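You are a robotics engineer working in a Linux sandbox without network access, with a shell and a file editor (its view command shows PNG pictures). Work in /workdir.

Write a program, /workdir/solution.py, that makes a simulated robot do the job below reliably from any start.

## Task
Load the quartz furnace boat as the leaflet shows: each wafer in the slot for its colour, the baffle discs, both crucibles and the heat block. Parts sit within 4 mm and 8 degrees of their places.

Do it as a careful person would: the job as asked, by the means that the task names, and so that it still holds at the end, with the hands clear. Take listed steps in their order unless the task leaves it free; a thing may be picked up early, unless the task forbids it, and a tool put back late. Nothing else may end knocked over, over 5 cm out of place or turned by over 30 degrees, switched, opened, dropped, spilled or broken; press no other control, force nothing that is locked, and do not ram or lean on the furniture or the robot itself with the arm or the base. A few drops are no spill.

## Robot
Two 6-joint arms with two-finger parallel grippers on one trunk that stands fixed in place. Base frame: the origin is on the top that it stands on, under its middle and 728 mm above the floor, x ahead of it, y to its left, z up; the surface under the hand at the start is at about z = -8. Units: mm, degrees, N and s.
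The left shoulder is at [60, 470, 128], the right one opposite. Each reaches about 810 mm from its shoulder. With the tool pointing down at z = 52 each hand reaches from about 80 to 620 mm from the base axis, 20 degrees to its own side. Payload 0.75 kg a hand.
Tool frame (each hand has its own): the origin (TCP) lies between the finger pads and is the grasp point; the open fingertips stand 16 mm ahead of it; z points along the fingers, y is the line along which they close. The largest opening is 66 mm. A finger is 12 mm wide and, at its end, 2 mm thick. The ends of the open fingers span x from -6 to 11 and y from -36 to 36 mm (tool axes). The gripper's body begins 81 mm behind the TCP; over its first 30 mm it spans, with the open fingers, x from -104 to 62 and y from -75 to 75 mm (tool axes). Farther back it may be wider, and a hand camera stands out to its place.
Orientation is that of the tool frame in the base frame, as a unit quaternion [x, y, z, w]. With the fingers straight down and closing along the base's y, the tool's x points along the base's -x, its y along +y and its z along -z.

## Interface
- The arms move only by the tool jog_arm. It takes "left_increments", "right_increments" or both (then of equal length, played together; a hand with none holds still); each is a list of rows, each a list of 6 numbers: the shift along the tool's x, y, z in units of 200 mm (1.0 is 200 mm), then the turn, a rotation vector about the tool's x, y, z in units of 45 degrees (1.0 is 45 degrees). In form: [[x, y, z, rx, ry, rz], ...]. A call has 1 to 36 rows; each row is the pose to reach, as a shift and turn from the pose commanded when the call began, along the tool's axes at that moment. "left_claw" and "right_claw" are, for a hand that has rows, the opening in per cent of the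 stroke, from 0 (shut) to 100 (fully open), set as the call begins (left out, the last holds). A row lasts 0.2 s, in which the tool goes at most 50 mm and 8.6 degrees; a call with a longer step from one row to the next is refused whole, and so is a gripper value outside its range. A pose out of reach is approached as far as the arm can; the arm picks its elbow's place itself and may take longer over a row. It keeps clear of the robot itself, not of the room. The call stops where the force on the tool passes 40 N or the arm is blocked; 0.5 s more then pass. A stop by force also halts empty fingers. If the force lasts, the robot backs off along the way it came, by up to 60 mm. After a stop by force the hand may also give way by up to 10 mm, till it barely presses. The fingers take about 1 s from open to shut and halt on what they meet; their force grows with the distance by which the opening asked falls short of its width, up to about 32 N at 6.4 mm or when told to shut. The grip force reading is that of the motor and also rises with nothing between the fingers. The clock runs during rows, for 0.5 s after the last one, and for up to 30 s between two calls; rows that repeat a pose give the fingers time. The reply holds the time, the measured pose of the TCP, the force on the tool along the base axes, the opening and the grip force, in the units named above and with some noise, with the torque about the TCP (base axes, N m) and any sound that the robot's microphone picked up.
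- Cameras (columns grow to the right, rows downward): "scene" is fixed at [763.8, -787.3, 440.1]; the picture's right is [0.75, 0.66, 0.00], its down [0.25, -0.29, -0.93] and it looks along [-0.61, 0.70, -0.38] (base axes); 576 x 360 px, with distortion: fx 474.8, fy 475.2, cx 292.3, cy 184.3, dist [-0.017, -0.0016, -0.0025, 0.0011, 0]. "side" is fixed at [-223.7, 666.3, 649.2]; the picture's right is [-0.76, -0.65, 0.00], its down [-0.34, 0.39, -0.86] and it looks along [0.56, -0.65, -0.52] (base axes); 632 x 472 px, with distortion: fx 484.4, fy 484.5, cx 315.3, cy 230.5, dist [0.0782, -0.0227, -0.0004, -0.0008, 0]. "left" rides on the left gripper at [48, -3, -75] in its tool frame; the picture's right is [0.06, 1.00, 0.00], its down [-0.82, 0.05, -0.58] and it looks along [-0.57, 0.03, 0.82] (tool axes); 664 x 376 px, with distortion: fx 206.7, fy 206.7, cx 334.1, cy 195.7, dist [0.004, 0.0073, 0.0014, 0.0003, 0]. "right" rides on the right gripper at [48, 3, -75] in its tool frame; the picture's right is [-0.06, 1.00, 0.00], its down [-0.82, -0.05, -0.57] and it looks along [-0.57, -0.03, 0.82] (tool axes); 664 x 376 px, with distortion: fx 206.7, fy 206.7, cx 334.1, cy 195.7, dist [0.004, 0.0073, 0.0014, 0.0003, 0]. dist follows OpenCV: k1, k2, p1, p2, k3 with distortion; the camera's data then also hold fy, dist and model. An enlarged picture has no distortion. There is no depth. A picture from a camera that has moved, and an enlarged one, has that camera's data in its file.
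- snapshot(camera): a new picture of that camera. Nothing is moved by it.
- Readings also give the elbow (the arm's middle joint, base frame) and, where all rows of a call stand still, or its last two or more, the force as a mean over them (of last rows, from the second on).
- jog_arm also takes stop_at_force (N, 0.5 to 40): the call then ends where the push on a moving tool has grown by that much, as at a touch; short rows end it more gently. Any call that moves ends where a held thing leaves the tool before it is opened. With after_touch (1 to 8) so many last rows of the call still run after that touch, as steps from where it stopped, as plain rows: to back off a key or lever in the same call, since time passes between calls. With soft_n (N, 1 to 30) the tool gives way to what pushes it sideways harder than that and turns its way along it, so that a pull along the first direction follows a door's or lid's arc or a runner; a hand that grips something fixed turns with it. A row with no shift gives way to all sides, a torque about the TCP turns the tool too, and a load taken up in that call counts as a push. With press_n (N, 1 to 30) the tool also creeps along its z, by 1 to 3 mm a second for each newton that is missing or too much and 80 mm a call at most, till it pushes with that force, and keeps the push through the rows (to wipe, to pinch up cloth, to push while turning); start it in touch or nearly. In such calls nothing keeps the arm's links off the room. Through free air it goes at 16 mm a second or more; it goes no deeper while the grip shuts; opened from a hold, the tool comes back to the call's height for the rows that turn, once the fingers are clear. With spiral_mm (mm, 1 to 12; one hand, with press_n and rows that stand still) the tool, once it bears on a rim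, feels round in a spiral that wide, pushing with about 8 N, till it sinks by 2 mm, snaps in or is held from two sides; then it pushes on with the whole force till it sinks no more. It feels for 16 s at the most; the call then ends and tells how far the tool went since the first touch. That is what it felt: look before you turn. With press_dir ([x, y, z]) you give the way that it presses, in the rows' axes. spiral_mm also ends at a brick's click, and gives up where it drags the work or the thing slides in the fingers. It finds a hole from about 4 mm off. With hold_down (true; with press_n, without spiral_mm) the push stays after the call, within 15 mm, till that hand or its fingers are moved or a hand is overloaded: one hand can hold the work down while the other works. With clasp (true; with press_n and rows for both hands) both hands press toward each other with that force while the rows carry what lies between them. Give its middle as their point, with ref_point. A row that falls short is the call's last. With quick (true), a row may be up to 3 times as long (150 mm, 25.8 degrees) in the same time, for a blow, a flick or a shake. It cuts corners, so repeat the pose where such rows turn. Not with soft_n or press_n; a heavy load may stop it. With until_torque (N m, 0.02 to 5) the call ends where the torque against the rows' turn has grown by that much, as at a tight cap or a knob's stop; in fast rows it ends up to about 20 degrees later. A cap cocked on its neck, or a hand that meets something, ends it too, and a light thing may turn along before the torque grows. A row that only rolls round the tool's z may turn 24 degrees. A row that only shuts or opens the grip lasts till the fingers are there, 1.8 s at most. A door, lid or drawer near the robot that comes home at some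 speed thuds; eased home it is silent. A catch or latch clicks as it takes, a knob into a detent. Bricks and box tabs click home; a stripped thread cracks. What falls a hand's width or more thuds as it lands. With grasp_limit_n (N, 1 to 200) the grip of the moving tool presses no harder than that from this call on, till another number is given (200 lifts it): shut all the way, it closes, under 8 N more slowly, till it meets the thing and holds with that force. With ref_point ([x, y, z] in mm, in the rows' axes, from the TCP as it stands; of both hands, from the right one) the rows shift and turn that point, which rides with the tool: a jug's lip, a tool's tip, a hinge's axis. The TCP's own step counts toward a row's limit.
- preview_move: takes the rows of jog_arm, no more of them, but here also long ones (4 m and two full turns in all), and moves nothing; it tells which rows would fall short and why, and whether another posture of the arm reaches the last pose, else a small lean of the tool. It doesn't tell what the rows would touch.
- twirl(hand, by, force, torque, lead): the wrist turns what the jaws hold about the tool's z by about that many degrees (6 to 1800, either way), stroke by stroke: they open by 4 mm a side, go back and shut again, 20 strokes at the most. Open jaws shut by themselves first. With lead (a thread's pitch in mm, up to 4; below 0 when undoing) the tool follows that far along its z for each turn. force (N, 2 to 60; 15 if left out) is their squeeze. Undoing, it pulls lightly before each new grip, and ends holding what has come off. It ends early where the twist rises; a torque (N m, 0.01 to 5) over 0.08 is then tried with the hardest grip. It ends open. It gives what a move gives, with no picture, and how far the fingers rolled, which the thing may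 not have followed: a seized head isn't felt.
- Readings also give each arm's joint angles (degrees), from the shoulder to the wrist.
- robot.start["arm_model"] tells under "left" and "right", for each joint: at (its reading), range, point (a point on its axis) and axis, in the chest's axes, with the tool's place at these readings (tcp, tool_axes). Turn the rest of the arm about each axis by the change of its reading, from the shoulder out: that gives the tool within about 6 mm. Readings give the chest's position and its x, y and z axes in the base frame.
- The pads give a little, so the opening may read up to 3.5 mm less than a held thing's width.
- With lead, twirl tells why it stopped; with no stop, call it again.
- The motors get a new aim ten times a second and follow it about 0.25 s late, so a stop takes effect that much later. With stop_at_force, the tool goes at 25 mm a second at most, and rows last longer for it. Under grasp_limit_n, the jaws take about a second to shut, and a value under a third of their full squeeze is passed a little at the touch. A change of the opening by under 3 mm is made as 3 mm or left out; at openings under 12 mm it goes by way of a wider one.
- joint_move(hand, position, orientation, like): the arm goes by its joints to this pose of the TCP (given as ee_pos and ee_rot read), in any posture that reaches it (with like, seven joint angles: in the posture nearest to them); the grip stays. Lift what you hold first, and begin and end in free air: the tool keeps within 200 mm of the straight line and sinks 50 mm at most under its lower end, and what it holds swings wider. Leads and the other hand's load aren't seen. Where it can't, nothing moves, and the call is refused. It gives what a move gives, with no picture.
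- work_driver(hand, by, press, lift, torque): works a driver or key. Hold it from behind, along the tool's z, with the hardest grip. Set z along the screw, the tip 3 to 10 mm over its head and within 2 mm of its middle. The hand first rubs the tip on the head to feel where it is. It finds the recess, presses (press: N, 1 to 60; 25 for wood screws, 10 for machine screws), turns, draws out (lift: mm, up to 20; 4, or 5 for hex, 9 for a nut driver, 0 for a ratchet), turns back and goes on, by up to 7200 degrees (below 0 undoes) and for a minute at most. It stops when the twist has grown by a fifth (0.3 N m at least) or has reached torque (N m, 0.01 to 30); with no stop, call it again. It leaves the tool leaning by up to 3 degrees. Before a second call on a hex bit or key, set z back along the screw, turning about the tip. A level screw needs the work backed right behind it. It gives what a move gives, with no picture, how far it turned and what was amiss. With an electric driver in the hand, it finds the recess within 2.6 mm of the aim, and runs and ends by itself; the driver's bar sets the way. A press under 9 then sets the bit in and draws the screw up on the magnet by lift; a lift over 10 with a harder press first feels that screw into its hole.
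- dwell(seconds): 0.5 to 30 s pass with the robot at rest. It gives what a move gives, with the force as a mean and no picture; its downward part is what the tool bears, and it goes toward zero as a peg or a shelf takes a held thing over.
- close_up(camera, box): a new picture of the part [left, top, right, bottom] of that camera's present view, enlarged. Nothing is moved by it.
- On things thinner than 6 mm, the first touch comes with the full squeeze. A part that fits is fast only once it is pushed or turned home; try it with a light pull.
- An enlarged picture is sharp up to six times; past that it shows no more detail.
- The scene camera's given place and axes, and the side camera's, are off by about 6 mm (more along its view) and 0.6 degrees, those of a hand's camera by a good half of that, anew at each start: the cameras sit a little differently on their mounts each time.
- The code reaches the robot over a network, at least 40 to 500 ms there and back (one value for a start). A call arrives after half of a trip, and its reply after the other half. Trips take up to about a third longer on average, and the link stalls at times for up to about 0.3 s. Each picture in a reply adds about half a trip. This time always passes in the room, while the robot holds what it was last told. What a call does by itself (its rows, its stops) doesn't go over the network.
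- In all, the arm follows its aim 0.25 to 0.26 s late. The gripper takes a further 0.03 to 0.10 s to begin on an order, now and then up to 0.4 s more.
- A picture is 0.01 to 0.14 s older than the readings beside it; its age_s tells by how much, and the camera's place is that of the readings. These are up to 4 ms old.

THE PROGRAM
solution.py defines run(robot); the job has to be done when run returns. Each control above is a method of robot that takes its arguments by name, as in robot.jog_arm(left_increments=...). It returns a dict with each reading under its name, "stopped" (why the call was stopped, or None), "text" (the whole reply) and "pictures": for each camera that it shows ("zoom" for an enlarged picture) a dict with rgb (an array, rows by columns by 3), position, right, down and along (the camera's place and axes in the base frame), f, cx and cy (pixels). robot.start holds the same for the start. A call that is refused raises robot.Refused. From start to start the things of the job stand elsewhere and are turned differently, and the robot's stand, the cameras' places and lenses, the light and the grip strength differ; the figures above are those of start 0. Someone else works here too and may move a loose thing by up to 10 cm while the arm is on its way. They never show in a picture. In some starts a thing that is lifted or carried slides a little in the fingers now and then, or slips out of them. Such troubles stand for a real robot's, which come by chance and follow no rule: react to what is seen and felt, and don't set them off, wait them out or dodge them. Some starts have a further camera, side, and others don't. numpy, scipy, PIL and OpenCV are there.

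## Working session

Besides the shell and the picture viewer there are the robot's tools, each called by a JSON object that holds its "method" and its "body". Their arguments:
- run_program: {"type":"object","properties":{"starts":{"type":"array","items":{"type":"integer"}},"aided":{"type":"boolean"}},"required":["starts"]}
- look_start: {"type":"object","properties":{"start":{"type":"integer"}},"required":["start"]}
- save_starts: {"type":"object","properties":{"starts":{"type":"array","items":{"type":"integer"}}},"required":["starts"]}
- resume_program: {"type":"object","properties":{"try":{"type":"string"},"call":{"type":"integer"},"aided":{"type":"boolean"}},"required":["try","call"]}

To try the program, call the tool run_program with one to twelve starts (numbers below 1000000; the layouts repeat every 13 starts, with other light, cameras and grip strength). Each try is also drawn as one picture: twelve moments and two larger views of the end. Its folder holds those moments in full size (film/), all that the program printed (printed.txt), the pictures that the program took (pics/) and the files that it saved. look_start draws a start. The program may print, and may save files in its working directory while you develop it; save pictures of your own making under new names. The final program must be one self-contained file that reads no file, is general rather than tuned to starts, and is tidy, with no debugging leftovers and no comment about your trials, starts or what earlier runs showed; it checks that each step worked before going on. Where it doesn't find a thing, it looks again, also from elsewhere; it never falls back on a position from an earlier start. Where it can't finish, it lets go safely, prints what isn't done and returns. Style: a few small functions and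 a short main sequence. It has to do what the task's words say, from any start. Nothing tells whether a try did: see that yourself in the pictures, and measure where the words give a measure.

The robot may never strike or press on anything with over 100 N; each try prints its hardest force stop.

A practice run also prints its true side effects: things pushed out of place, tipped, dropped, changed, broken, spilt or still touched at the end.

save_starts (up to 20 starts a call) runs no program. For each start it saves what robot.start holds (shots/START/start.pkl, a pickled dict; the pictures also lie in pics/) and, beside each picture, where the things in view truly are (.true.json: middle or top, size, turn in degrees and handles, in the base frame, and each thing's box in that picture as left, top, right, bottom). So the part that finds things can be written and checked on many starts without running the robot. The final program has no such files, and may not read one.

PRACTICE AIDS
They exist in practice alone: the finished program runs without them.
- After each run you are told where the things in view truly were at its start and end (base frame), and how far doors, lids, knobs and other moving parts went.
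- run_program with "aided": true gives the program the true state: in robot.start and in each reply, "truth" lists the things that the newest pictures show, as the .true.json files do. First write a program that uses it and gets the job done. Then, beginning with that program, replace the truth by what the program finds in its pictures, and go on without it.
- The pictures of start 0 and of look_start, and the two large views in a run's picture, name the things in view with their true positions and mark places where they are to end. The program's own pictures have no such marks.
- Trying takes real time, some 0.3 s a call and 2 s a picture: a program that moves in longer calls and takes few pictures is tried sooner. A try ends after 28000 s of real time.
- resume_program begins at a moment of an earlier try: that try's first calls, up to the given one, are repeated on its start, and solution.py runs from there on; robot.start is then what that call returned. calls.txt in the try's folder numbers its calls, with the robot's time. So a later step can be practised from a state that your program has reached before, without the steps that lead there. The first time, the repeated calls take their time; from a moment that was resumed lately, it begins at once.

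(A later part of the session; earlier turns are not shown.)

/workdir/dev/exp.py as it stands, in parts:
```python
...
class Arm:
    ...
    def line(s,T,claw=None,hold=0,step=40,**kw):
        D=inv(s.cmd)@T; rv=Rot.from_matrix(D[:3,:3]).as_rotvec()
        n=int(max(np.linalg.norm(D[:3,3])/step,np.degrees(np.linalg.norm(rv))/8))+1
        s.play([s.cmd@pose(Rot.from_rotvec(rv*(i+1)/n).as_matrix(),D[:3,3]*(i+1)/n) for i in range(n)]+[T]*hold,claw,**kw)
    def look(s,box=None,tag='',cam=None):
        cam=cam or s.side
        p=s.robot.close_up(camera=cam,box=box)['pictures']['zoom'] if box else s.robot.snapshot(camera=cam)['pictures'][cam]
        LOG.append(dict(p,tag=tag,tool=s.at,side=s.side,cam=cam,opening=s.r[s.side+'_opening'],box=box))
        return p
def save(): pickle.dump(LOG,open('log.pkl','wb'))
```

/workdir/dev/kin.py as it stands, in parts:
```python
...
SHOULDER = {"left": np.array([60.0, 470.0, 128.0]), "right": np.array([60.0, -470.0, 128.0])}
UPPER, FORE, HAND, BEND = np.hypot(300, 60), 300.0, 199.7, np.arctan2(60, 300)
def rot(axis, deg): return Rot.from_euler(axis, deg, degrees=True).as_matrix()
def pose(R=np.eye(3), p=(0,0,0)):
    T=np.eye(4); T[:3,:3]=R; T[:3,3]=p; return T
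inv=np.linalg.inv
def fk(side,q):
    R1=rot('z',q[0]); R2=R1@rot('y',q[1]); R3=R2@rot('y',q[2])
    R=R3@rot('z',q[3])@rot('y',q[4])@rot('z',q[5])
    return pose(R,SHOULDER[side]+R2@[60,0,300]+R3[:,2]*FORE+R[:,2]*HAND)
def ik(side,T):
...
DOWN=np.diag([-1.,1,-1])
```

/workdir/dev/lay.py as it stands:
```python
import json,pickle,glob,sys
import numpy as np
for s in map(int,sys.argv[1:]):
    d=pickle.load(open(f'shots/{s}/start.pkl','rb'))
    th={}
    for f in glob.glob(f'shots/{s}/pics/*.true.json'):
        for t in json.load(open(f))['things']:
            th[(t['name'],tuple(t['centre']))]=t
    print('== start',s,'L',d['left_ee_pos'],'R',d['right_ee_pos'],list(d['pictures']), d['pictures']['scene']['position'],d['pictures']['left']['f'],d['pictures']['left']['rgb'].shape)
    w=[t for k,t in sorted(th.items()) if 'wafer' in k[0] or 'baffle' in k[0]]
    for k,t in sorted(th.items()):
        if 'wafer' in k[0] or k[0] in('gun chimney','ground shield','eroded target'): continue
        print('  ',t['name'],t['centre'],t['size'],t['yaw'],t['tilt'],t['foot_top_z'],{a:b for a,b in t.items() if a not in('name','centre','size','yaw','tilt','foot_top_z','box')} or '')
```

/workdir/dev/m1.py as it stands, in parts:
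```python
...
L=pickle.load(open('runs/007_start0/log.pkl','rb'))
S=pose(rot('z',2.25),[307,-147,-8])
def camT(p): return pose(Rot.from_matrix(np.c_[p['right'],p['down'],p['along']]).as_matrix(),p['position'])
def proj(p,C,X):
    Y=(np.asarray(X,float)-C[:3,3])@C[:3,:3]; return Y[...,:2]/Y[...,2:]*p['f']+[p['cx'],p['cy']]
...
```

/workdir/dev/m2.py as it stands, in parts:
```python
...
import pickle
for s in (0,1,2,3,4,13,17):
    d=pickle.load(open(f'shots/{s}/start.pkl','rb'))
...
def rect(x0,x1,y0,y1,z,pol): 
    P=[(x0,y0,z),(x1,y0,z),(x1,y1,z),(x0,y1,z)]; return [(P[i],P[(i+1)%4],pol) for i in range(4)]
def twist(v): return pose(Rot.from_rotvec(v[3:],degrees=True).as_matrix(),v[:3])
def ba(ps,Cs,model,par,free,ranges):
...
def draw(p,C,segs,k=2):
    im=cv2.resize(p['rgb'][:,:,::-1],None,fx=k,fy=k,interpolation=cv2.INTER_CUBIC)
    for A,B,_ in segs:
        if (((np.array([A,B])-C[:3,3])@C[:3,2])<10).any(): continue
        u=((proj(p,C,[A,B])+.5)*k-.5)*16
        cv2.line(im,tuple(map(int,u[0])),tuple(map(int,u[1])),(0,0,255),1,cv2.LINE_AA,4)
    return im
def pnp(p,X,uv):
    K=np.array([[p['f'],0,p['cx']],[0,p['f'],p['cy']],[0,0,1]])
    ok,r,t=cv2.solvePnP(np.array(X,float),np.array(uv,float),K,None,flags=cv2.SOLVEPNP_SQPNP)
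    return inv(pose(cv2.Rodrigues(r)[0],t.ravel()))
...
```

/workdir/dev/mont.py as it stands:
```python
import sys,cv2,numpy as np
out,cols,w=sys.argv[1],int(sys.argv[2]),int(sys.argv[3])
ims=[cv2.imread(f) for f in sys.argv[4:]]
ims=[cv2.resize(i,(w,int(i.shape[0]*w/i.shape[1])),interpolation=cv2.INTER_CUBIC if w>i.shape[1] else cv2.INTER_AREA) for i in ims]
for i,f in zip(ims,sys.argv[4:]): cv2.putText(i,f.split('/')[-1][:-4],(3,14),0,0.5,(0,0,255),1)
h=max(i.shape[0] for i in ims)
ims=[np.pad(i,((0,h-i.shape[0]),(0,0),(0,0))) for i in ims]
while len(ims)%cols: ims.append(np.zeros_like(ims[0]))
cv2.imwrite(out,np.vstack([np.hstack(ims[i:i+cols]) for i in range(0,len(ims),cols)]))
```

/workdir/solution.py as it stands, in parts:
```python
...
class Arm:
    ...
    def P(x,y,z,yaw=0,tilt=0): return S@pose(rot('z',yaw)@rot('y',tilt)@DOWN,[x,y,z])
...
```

View /workdir/dev/a.png

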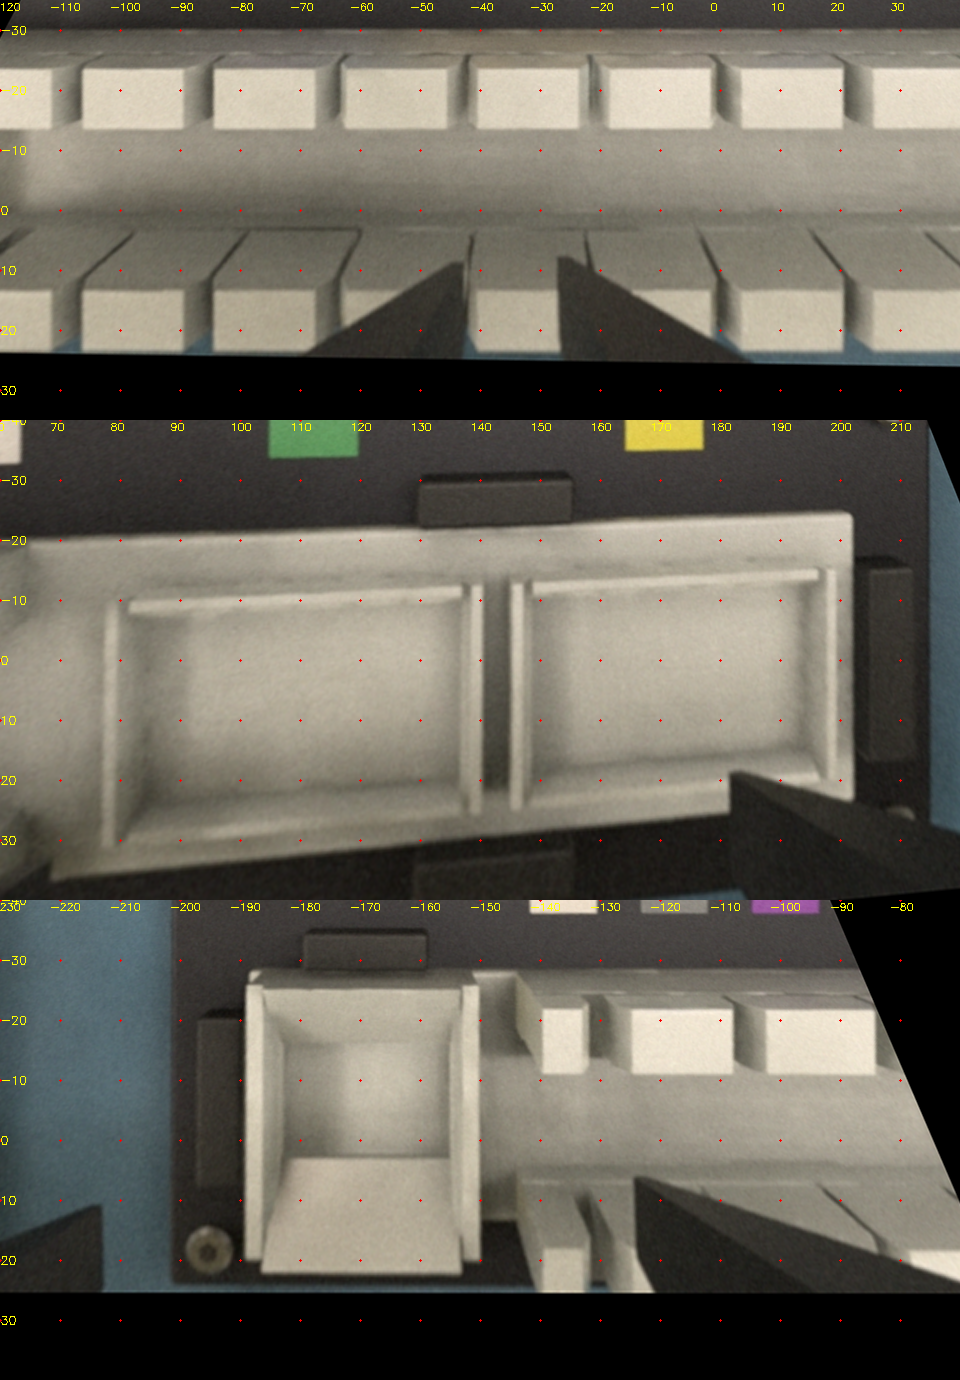

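```bash
cd /workdir; sed -i 's/^for s in (0,1,2,3,4,13,17):/for s in ():/' dev/m2.py; cat > dev/m4.py <<'E'
from m2 import *
import json
def load(f):
    p=json.load(open(f+'.json')); p['rgb']=cv2.imread(f+'.png')[:,:,::-1].copy(); return p
idx,Cs=pickle.load(open('dev/cs.pkl','rb'))
E_=inv(inv(S)@camT(L[6]))@Cs[3]
ps=[L[i] for i in idx]; Cs[4]=inv(S)@camT(L[7])@E_
S4=pose(rot('z',7.25),[313.6,-73.6,-6])
sc=[load(f'runs/004_start4/pics/00{i}_zoom') for i in (6,7,8,9)]
# one camera pose for all scene zooms, from hand picked mark centres
k=576/700
U=[(0,(385,363),171),(0,(499,306),115),(0,(589,263),67),(1,(64,376),115),(1,(154,332),67),(1,(461,182),-131),(3,(595,371),-131),(3,(514,412),-87)]
C0=inv(S4)@camT(sc[0])
r=least_squares(lambda w:np.r_[np.ravel([proj(sc[i],C0@twist(w),[-42,y,8])-np.array(u)*k for i,u,y in U]),w*[.2,.2,.2,2,2,2]],np.zeros(6)); print(r.x,r.fun)
ps+=sc; Cs+=[C0@twist(r.x)]*4
CC=Cs
def slab(C,x0,x1,y0,y1,z0,z1,pol):
    c=C[:3,3]; out=[]
    for (A,B,_),face in zip(rect(x0,x1,y0,y1,z1,pol),[c[1]<y0,c[0]>x1,c[1]>y1,c[0]<x0]):
        z=z0 if face else z1; out.append(((*A[:2],z),(*B[:2],z),pol))
    return out
def model(q,i):
    s=[];C=CC[i]
    for y in [q['y0']+q['p']*j for j in range(10)]: s+=rect(q['mx']-q['hx'],q['mx']+q['hx'],y-q['hy'],y+q['hy'],8.2,1)
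    for y in [q['yg'],q['yy']]: s+=rect(q['mx']-q['hx'],q['mx']+q['hx'],y-q['hy2'],y+q['hy2'],8.2,1)
    pl=slab(C,q['px0'],q['px1'],q['py0'],q['py1'],0,7.7,-1)
    s+=[pl[0],pl[2],pl[3],((q['px1'],100,7.7),(q['px1'],q['py1'],7.7),-1)]
    b=slab(C,-24,24,-198,198,8,q['bz'],1)
    z=b[3][0][2]
    s+=[((-24,125,z),(-24,80,z),1),((-24,196,z),(-24,160,z),1),b[2]]
    for j in range(1,8):
        y=q['ty']+q['p']*j
        s+=rect(-q['t1'],-q['t0'],y+q['g'],y+q['p']-q['g'],q['tz'],1)+rect(q['t0'],q['t1'],y+q['g'],y+q['p']-q['g'],q['tz'],1)
    for sg in(-1,1): 
        r=slab(C,q['rx']-q['rl'],q['rx']+q['rl'],sg*305+q['ry']-q['rw'],sg*305+q['ry']+q['rw'],0,q['rz'],1)
        if i>5: s+=[r[2],r[3]]
        elif i==0: s+=[r[2] if sg<0 else r[0]]
    return s
par=dict(y0=-131,ty=-131,p=22,yg=115,yy=171,mx=-42,hx=7.1,hy=6.7,hy2=7,px0=-52,px1=39,py0=-209,py1=219,bz=12,t0=13.5,t1=23.5,g=2.5,tz=38,rx=-15,rl=85,rw=30,rz=4,ry=0)
free=[k for k in par if k not in('p','rx','tz')]
Cs=ba(ps,Cs,model,par,free,[12,10,8,5,4,3,2,2])
Cs=ba(ps,Cs,model,par,free+['p','tz'],[2,2])
for p,C in zip(ps[:6],Cs):
    D=S@C@inv(camT(p)); print((S@C)[:3,3]-p['position'],Rot.from_matrix(D[:3,:3]).as_rotvec(degrees=True))
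pickle.dump((ps,Cs,par),open('dev/cs2.pkl','wb'))
ims=[draw(ps[i],Cs[i],model(par,i),1.5)[:535,:860] for i in (0,4,6,7,8,9)]
cv2.imwrite('dev/a.png',np.vstack([np.hstack(ims[i:i+2]) for i in (0,2,4)]))
E
python3 dev/m4.py | tail -12
```

```text
[ 2.75  3.84  4.32 -0.19 -0.36 -0.68] [ 0.18 -0.38  0.36  0.51  0.08 -0.24  0.09  0.28  0.07  0.23  0.51 -0.25  0.17  0.18 -1.16 -0.27  0.55  0.77  0.86 -0.37 -0.72 -1.35]
med 0.179 {'y0': -128.45, 'ty': -128.43, 'yg': 117.39, 'yy': 172.95, 'mx': -42.02, 'hx': 7.15, 'hy': 6.67, 'hy2': 6.62, 'px0': -51.8, 'px1': 39.2, 'py0': -207.0, 'py1': 220.51, 'bz': 18.71, 't0': 13.48, 't1': 23.66, 'g': 2.47, 'rl': 76.87, 'rw': 25.15, 'rz': 4.0, 'ry': 6.51}
med 0.169 {'y0': -128.44, 'ty': -128.46, 'yg': 117.43, 'yy': 172.94, 'mx': -42.18, 'hx': 7.14, 'hy': 6.67, 'hy2': 6.62, 'px0': -51.98, 'px1': 38.98, 'py0': -206.79, 'py1': 220.49, 'bz': 18.65, 't0': 13.45, 't1': 23.63, 'g': 2.46, 'rl': 76.77, 'rw': 25.24, 'rz': 4.0, 'ry': 6.66, 'p': 22.01, 'tz': 37.67}
[-7.28 11.4  -8.93] [-1.45 -2.24  0.91]
[-6.43 10.   -8.83] [-1.2  -1.99  0.95]
[-6.72  8.76 -8.59] [-1.02 -1.85  1.49]
[-7.07  8.46 -8.42] [-0.99 -1.78  1.67]
[ -9.1   10.78 -11.61] [-1.31 -2.59  1.19]
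[-7.53  6.35 -7.97] [-1.1  -1.75  1.78]
```

View /workdir/dev/a.png

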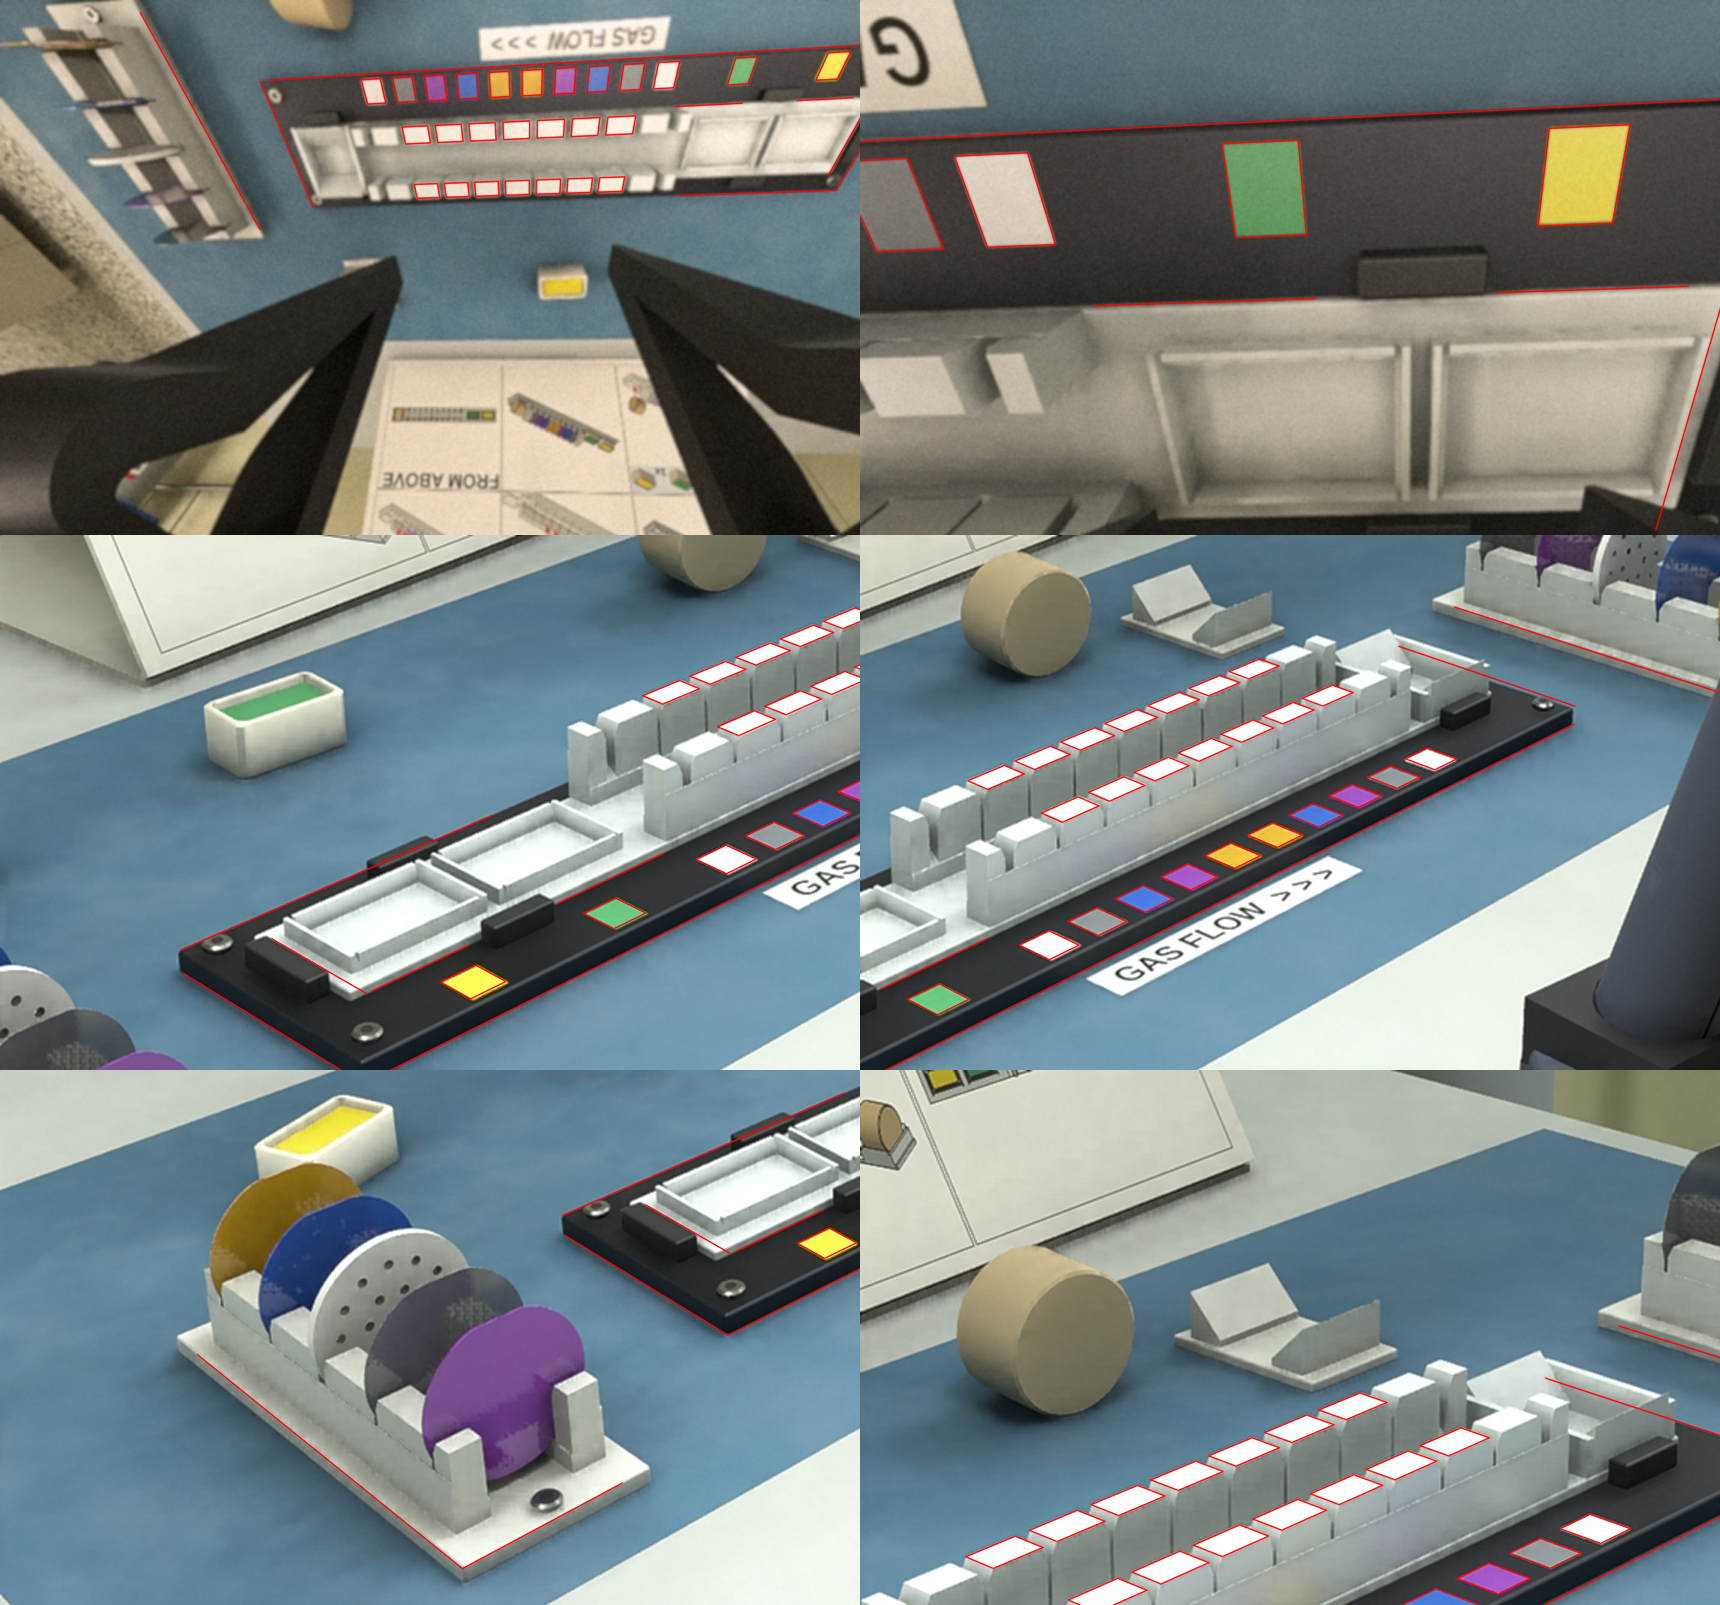

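```bash
cd /workdir; cat > dev/m5.py <<'E'
from m2 import *
ps,Cs,par=pickle.load(open('dev/cs2.pkl','rb'))
Cs=[pose(p=[0,-6.8,0])@C for C in Cs]
E_=inv(inv(S)@camT(L[8]))@Cs[5]
ps.append(L[10]); 
p=L[10]; C=inv(S)@camT(p)
C=pnp(p,[(70,-335,4),(-100,-335,4),(-15,-305,60.7),(45,-305,60.7),(-75,-305,60.7),(-15,-330,35)],[(118,205),(566,193),(342,285),(131,290),(557,280),(340,226)]) if 0 else C
D=Cs[5]@inv(inv(S)@camT(L[8])); C=D@C
r=least_squares(lambda w:np.r_[(proj(p,C@twist(w),[(70,-335,1),(-100,-335,1),(-15,-330,38)])-[(118,204),(566,191),(340,226)]).ravel(),w*[.2,.2,.2,2,2,2]],np.zeros(6)); print(r.x)
Cs.append(C@twist(r.x))
CC=Cs
def slab(C,x0,x1,y0,y1,z0,z1,pol):
    c=C[:3,3]; out=[]
    for (A,B,_),face in zip(rect(x0,x1,y0,y1,z1,pol),[c[1]<y0,c[0]>x1,c[1]>y1,c[0]<x0]):
        z=z0 if face else z1; out.append(((*A[:2],z),(*B[:2],z),pol))
    return out
def model(q,i):
    s=[];C=CC[i]
    if i<10:
      for y in [q['y0']+q['p']*j for j in range(10)]+[q['yg'],q['yy']]: s+=rect(q['mx']-q['hx'],q['mx']+q['hx'],y-q['hy'],y+q['hy'],8.2,1)
      pl=slab(C,q['px0'],q['px1'],-q['py'],q['py'],.3,7.7,-1)
      s+=[pl[0],pl[2],pl[3],((q['px1'],100,7.7),(q['px1'],q['py'],7.7),-1)]
      b=slab(C,-q['bw'],q['bw'],-q['bl'],q['bl'],8,12,1)
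      z=b[3][0][2]
      s+=[((-q['bw'],120,z),(-q['bw'],80,z),1),((-q['bw'],196,z),(-q['bw'],160,z),1),b[2],((q['bw'],80,q['bz']),(q['bw'],170,q['bz']),1)]
      for j in range(1,8):
        y=q['y0']+q['p']*j
        s+=rect(-q['t1'],-q['t0'],y+q['g'],y+q['p']-q['g'],q['tz'],1)+rect(q['t0'],q['t1'],y+q['g'],y+q['p']-q['g'],q['tz'],1)
    for sg in(-1,1): 
        r=slab(C,q['rx']-q['rl'],q['rx']+q['rl'],sg*305-q['rw'],sg*305+q['rw'],0,q['rz'],1)
        if i==10: s+=r
        elif i>5: s+=[r[2],r[3],r[0]] if sg>0 else [r[2]]
        elif i==0: s+=[r[2] if sg<0 else r[0]]
        if i==10 or (i==8 and sg>0):
            for j in range(4):
              for k in ((-1,1) if i==10 else ()):
                y=sg*305+k*q['rt']
                s+=rect(q['rx']-60+30*j+3,q['rx']-30+30*j-3,y-5,y+5,q['rtz'],1)[::2]
            if i==8:
                for k in (-1,1): s+=rect(q['rx']-q['re'],q['rx']-62.5,305+k*q['rt']-5,305+k*q['rt']+5,q['rtz'],1)
                for x,a0,a1 in((-60,-80,60),(60,-50,90)):
                  a=np.radians(np.arange(a0,a1,8)); P=[(q['rx']+x,305+25.4*np.sin(t),q['wz']+25.4*np.cos(t)) for t in a]
                  s+=[(P[j],P[j+1],0) for j in range(len(P)-1)]
    return s
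par=dict(y0=-135.2,p=22,yg=110.6,yy=166.1,mx=-42,hx=7.1,hy=6.7,px0=-52,px1=39,py=213.7,bz=12,bw=24,bl=198,t0=13.5,t1=23.5,g=2.5,tz=38,rx=-15,rl=85,rw=30,rz=4,rt=18.5,rtz=33,re=70,wz=35.3)
free=[k for k in par if k not in('p','rx','tz')]
Cs=ba(ps,Cs,model,par,free,[12,10,8,5,4,3,2,2])
Cs=ba(ps,Cs,model,par,free+['p','tz','rx'],[2,2])
for p,C in zip(ps[:6]+ps[10:],Cs[:6]+Cs[10:]):
    D=S@C@inv(camT(p)); print((S@C)[:3,3]-p['position'],Rot.from_matrix(D[:3,:3]).as_rotvec(degrees=True))
pickle.dump((ps,Cs,par),open('dev/cs3.pkl','wb'))
extra=rect(-14.5,14.5,111-23.5,111+23.5,18,0)+rect(-14.5,14.5,167-23.5,167+23.5,18,0)+rect(-24,24,-178-16.5,-178+16.5,26,0)
ims=[draw(ps[i],Cs[i],model(par,i)+extra,1.5)[:535,-860:] for i in (10,4,6,5,8,9)]
cv2.imwrite('dev/a.png',np.vstack([np.hstack(ims[i:i+2]) for i in (0,2,4)]))
E
python3 dev/m5.py | tail -9
```

```text
med 0.172 {'y0': -136.28, 'yg': 109.81, 'yy': 165.87, 'mx': -41.91, 'hx': 7.16, 'hy': 6.67, 'px0': -51.67, 'px1': 39.56, 'py': 214.29, 'bz': 13.93, 'bw': 23.18, 'bl': 197.51, 't0': 13.48, 't1': 23.67, 'g': 2.46, 'rl': 74.63, 'rw': 26.45, 'rz': 16.12, 'rt': 18.43, 'rtz': 32.64, 're': 69.33, 'wz': 35.68}
med 0.162 {'y0': -136.48, 'yg': 110.0, 'yy': 166.09, 'mx': -42.06, 'hx': 7.16, 'hy': 6.68, 'px0': -51.85, 'px1': 39.45, 'py': 214.5, 'bz': 13.82, 'bw': 23.34, 'bl': 197.74, 't0': 13.49, 't1': 23.7, 'g': 2.47, 'rl': 75.75, 'rw': 26.68, 'rz': 16.22, 'rt': 18.25, 'rtz': 31.67, 're': 69.29, 'wz': 34.85, 'p': 22.04, 'tz': 37.89, 'rx': -15.15}
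[-7.07  1.43 -9.35] [-0.98 -2.3   0.91]
[-7.3   1.4  -8.69] [-1.04 -2.28  0.94]
[-7.25  0.87 -8.47] [-1.02 -2.16  1.49]
[-7.4   0.61 -8.32] [-1.01 -2.08  1.66]
[ -8.92   2.42 -10.25] [-0.85 -2.68  1.17]
[-7.44 -2.28 -8.39] [-0.8  -1.91  1.81]
[  3.75 -12.07 -14.34] [ 2.13 -0.72  1.72]
```

View /workdir/dev/a.png

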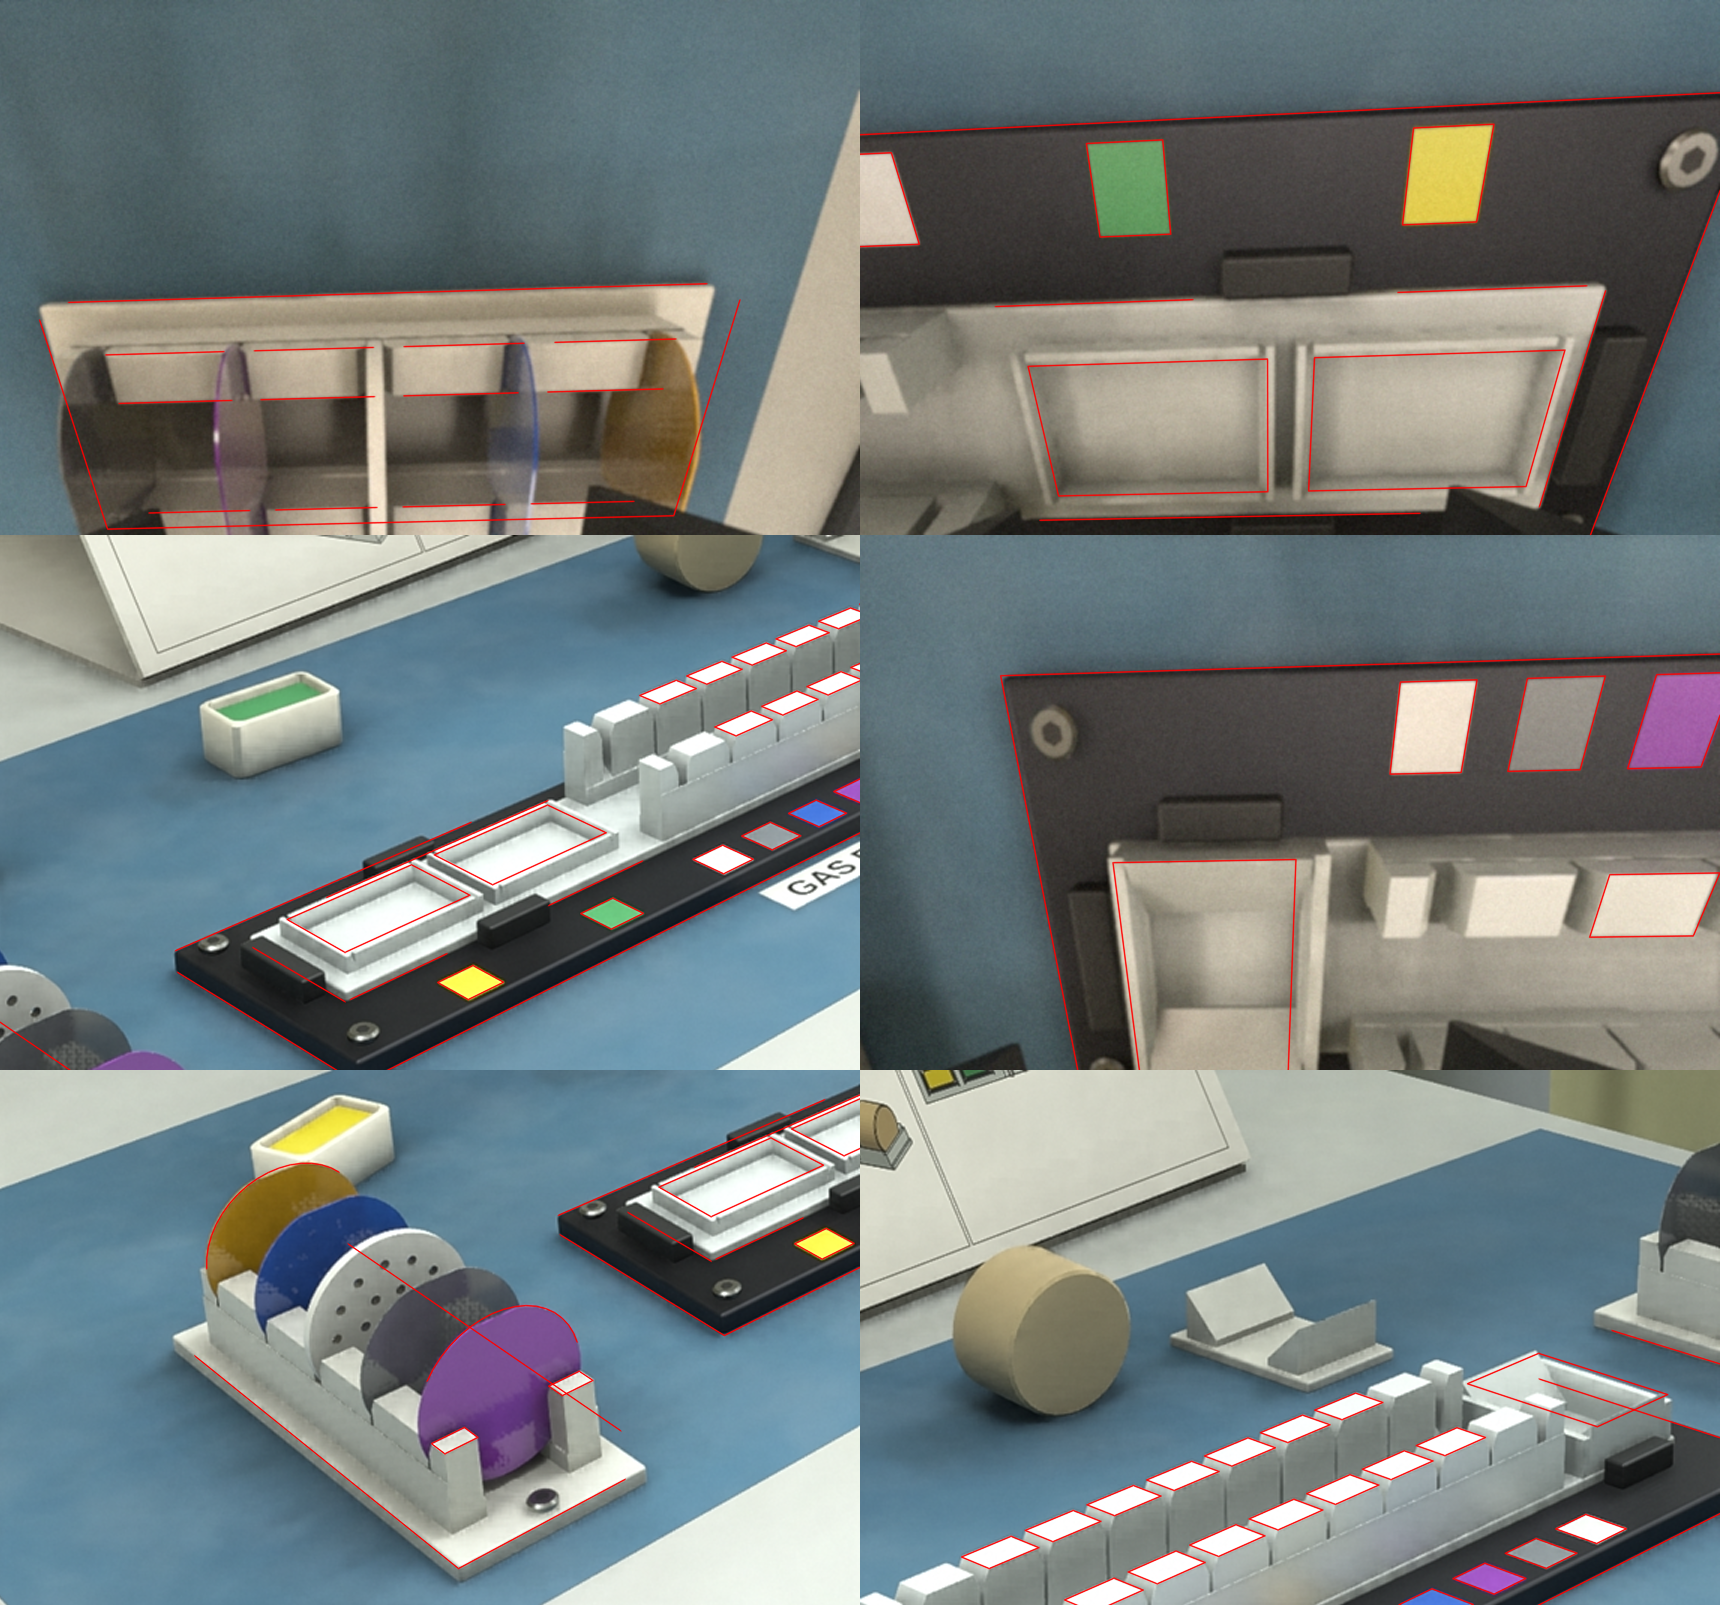

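```bash
cd /workdir; sed -i 's/np.hypot(300, 60), 300.0, 199.7, np.arctan2(60, 300)/np.hypot(300, 59.55), 300.0, 199.75, np.arctan2(59.55, 300)/; s/\[60,0,300\]/[59.55,0,300]/' dev/kin.py
cat dev/kin.py dev/exp.py > solution.py; cat >> solution.py <<'E'
def run(robot):
    tr=[t for t in robot.start['truth'] if t['name']=='baffle disc']; tr.sort(key=lambda t:t['centre'][1])
    A,B=[np.array(t['centre']) for t in tr]; d=B-A
    S=pose(rot('z',np.degrees(np.arctan2(-d[0],d[1]))),(A+B)/2)@pose(p=[15,0,-35.3])
    def P(x,y,z,yaw=0,tilt=0): return S@pose(rot('z',yaw)@rot('y',-tilt)@DOWN,[x,y,z])
    def sync(a,T):
        a.r=robot.joint_move(hand=a.side,position=[float(v) for v in T[:3,3]],orientation=[float(v) for v in Rot.from_matrix(T[:3,:3]).as_quat()]); a.cmd=T
    b=Arm(robot,'left'); a=Arm(robot,'right')
    sync(b,P(0,300,200)); sync(a,P(0,-40,200))
    for h in (a,b):
        h.line(h.cmd,hold=1); h.look([200,100,468,252],'f66'); h.look([0,0,664,376],'wide')
        h.line(h.cmd,claw=10,hold=1); h.look([200,100,468,252],'f10')
    b.line(pose(DOWN,[300,520,200]))
    D=[]
    def rec(tag):
        D.append((tag,ik('right',a.cmd),ik('right',a.at)-ik('right',a.cmd),a.r['right_ft_force']))
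    for (x,y,yaw,tilt) in [(-75,-305,90,0),(45,-305,90,0),(0,-136,0,0),(0,62,0,0),(0,0,0,-45),(0,0,0,45),(-75,280,90,45),(15,280,90,58)]:
        a.line(P(x,y,170,yaw,tilt),hold=1)
        for z,tag in ((120,'down'),(150,'up')):
            a.line(P(x,y,z,yaw,tilt),hold=1,step=6); rec(tag)
            if tag=='down' and abs(y)>200: a.look([112,0,556,252],'rack')
    pickle.dump((S,D),open('fr.pkl','wb'))
    save()
E
```

```text
(no output)
```

{"method": "run_program", "body": {"starts": [0,2,7,11], "aided": true}}

```text
start 0: the program ran to its end; ended at 85 s after 41 calls; force stops 0; side effects: none; picture: runs/008_start0/film.png
truly, at the start (base frame, mm): coated wafer middle [220.0, 155.0, 27.0], turned 2.0 degrees; dummy wafer middle [250.0, 156.0, 27.0], turned 2.0 degrees; baffle disc middle [280.0, 158.0, 27.0], turned 2.0 degrees; coated wafer middle [310.0, 159.0, 27.0], turned 2.0 degrees; coated wafer middle [340.0, 160.0, 27.0], turned 2.0 degrees; coated wafer middle [245.0, -454.0, 27.0], turned 2.0 degrees; coated wafer middle [274.0, -453.0, 27.0], turned 2.0 degrees; baffle disc middle [304.0, -452.0, 27.0], turned 2.0 degrees; coated wafer middle [334.0, -451.0, 27.0], turned 2.0 degrees; dummy wafer middle [364.0, -450.0, 27.0], turned 2.0 degrees; sulfur crucible middle [426.0, -138.0, 3.0], turned 95.0 degrees; oxide crucible middle [85.0, 117.0, 3.0], turned -79.0 degrees; heat block middle [214.0, -302.0, 15.0], turned 83.0 degrees; gun chimney middle [249.0, 567.0, 87.0], turned -88.0 degrees; ground shield middle [249.0, 567.0, 47.0], turned -88.0 degrees; eroded target middle [246.0, 396.0, 20.0], turned -88.0 degrees
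truly, at the end (base frame, mm): coated wafer middle [220.0, 155.0, 27.0], turned 2.0 degrees; dummy wafer middle [250.0, 156.0, 27.0], turned 2.0 degrees; baffle disc middle [280.0, 158.0, 27.0], turned 2.0 degrees; coated wafer middle [310.0, 159.0, 27.0], turned 2.0 degrees; coated wafer middle [340.0, 160.0, 27.0], turned 2.0 degrees; coated wafer middle [245.0, -454.0, 27.0], turned 2.0 degrees; coated wafer middle [274.0, -453.0, 27.0], turned 2.0 degrees; baffle disc middle [304.0, -452.0, 27.0], turned 2.0 degrees; coated wafer middle [334.0, -451.0, 27.0], turned 2.0 degrees; dummy wafer middle [364.0, -450.0, 27.0], turned 2.0 degrees; sulfur crucible middle [426.0, -138.0, 3.0], turned 95.0 degrees; oxide crucible middle [85.0, 117.0, 3.0], turned -79.0 degrees; heat block middle [214.0, -302.0, 15.0], turned 83.0 degrees; gun chimney middle [249.0, 567.0, 87.0], turned -88.0 degrees; ground shield middle [249.0, 567.0, 47.0], turned -88.0 degrees; eroded target middle [246.0, 396.0, 20.0], turned -88.0 degrees

start 2: the program ran to its end; ended at 66 s after 41 calls; force stops 0; side effects: none; picture: runs/008_start2/film.png
truly, at the start (base frame, mm): coated wafer middle [196.0, 229.0, 33.0], turned 0.0 degrees; dummy wafer middle [226.0, 229.0, 33.0], turned 0.0 degrees; baffle disc middle [256.0, 229.0, 33.0], turned 0.0 degrees; coated wafer middle [286.0, 229.0, 33.0], turned 0.0 degrees; coated wafer middle [316.0, 229.0, 33.0], turned 0.0 degrees; coated wafer middle [196.0, -381.0, 33.0], turned 0.0 degrees; coated wafer middle [226.0, -381.0, 33.0], turned 0.0 degrees; baffle disc middle [256.0, -381.0, 33.0], turned 0.0 degrees; coated wafer middle [286.0, -381.0, 33.0], turned 0.0 degrees; dummy wafer middle [316.0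, -381.0, 33.0], turned 0.0 degrees; sulfur crucible middle [410.0, 138.0, 9.0], turned -54.0 degrees; oxide crucible middle [63.0, -82.0, 9.0], turned 90.0 degrees; heat block middle [156.0, -54.0, 22.0], turned 78.0 degrees; quartz boat middle [271.0, -76.0, 21.0], turned -90.0 degrees; furnace boat leaflet middle [538.0, -179.0, 131.0], turned -75.0 degrees
truly, at the end (base frame, mm): coated wafer middle [196.0, 229.0, 33.0], turned 0.0 degrees; dummy wafer middle [226.0, 229.0, 33.0], turned 0.0 degrees; baffle disc middle [256.0, 229.0, 33.0], turned 0.0 degrees; coated wafer middle [286.0, 229.0, 33.0], turned 0.0 degrees; coated wafer middle [316.0, 229.0, 33.0], turned 0.0 degrees; coated wafer middle [196.0, -381.0, 33.0], turned 0.0 degrees; coated wafer middle [226.0, -381.0, 33.0], turned 0.0 degrees; baffle disc middle [256.0, -381.0, 33.0], turned 0.0 degrees; coated wafer middle [286.0, -381.0, 33.0], turned 0.0 degrees; dummy wafer middle [316.0, -381.0, 33.0], turned 0.0 degrees; sulfur crucible middle [410.0, 138.0, 9.0], turned -54.0 degrees; oxide crucible middle [63.0, -82.0, 9.0], turned 90.0 degrees; heat block middle [156.0, -54.0, 22.0], turned 78.0 degrees; gun chimney middle [240.0, 639.0, 93.0], turned -90.0 degrees; eroded target middle [230.0, 469.0, 26.0], turned -90.0 degrees; ground shield middle [240.0, 639.0, 54.0], turned -90.0 degrees
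STOP stopped in row 12 (right hand): the arm was blocked (upper arm on something outside); the commanded pose is now the measured one

start 7: the program ran to its end; ended at 66 s after 41 calls; force stops 0; side effects: none; picture: runs/008_start7/film.png
truly, at the start (base frame, mm): coated wafer middle [245.0, 166.0, 35.0], turned -3.0 degrees; dummy wafer middle [275.0, 165.0, 35.0], turned -3.0 degrees; baffle disc middle [305.0, 163.0, 35.0], turned -3.0 degrees; coated wafer middle [335.0, 162.0, 35.0], turned -3.0 degrees; coated wafer middle [365.0, 160.0, 35.0], turned -3.0 degrees; coated wafer middle [213.0, -443.0, 35.0], turned -3.0 degrees; coated wafer middle [243.0, -444.0, 35.0], turned -3.0 degrees; baffle disc middle [273.0, -446.0, 35.0], turned -3.0 degrees; coated wafer middle [303.0, -447.0, 35.0], turned -3.0 degrees; dummy wafer middle [333.0, -449.0, 35.0], turned -3.0 degrees; sulfur crucible middle [435.0, -236.0, 11.0], turned 118.0 degrees; oxide crucible middle [126.0, -223.0, 11.0], turned 83.0 degrees; heat block middle [363.0, -269.0, 23.0], turned -39.0 degrees; gun chimney middle [312.0, 574.0, 95.0], turned -93.0 degrees; ground shield middle [312.0, 574.0, 55.0], turned -93.0 degrees; eroded target middle [293.0, 404.0, 28.0], turned -93.0 degrees
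truly, at the end (base frame, mm): coated wafer middle [245.0, 166.0, 35.0], turned -3.0 degrees; dummy wafer middle [275.0, 165.0, 35.0], turned -3.0 degrees; baffle disc middle [305.0, 163.0, 35.0], turned -3.0 degrees; coated wafer middle [335.0, 162.0, 35.0], turned -3.0 degrees; coated wafer middle [365.0, 160.0, 35.0], turned -3.0 degrees; coated wafer middle [213.0, -443.0, 35.0], turned -3.0 degrees; coated wafer middle [243.0, -444.0, 35.0], turned -3.0 degrees; baffle disc middle [273.0, -446.0, 35.0], turned -3.0 degrees; coated wafer middle [303.0, -447.0, 35.0], turned -3.0 degrees; dummy wafer middle [333.0, -449.0, 35.0], turned -3.0 degrees; sulfur crucible middle [435.0, -236.0, 11.0], turned 118.0 degrees; oxide crucible middle [126.0, -223.0, 11.0], turned 83.0 degrees; heat block middle [363.0, -269.0, 23.0], turned -39.0 degrees; gun chimney middle [312.0, 574.0, 95.0], turned -93.0 degrees; ground shield middle [312.0, 574.0, 55.0], turned -93.0 degrees; eroded target middle [293.0, 404.0, 28.0], turned -93.0 degrees

start 11: the program ran to its end; ended at 65 s after 41 calls; force stops 0; side effects: none; picture: runs/008_start11/film.png
truly, at the start (base frame, mm): coated wafer middle [240.0, 210.0, 25.0], turned 2.0 degrees; dummy wafer middle [270.0, 211.0, 25.0], turned 2.0 degrees; baffle disc middle [300.0, 213.0, 25.0], turned 2.0 degrees; coated wafer middle [330.0, 214.0, 25.0], turned 2.0 degrees; coated wafer middle [360.0, 215.0, 25.0], turned 2.0 degrees; coated wafer middle [266.0, -399.0, 25.0], turned 2.0 degrees; coated wafer middle [296.0, -398.0, 25.0], turned 2.0 degrees; baffle disc middle [326.0, -397.0, 25.0], turned 2.0 degrees; coated wafer middle [356.0, -395.0, 25.0], turned 2.0 degrees; dummy wafer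 middle [386.0, -394.0, 25.0], turned 2.0 degrees; sulfur crucible middle [447.0, -159.0, 1.0], turned -47.0 degrees; oxide crucible middle [181.0, -240.0, 1.0], turned 125.0 degrees; heat block middle [433.0, -73.0, 13.0], turned 169.0 degrees; quartz boat middle [328.0, -91.0, 13.0], turned -88.0 degrees; furnace boat leaflet middle [624.0, -82.0, 123.0], turned -80.0 degrees
truly, at the end (base frame, mm): coated wafer middle [240.0, 210.0, 25.0], turned 2.0 degrees; dummy wafer middle [270.0, 211.0, 25.0], turned 2.0 degrees; baffle disc middle [300.0, 213.0, 25.0], turned 2.0 degrees; coated wafer middle [330.0, 214.0, 25.0], turned 2.0 degrees; coated wafer middle [360.0, 215.0, 25.0], turned 2.0 degrees; coated wafer middle [266.0, -399.0, 25.0], turned 2.0 degrees; coated wafer middle [296.0, -398.0, 25.0], turned 2.0 degrees; baffle disc middle [326.0, -397.0, 25.0], turned 2.0 degrees; coated wafer middle [356.0, -395.0, 25.0], turned 2.0 degrees; dummy wafer middle [386.0, -394.0, 25.0], turned 2.0 degrees; sulfur crucible middle [447.0, -159.0, 1.0], turned -47.0 degrees; oxide crucible middle [181.0, -240.0, 1.0], turned 125.0 degrees; heat block middle [433.0, -73.0, 13.0], turned 169.0 degrees; ground shield middle [268.0, 622.0, 45.0], turned -88.0 degrees; eroded target middle [265.0, 451.0, 18.0], turned -88.0 degrees; quartz boat middle [328.0, -91.0, 13.0], turned -88.0 degrees
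```

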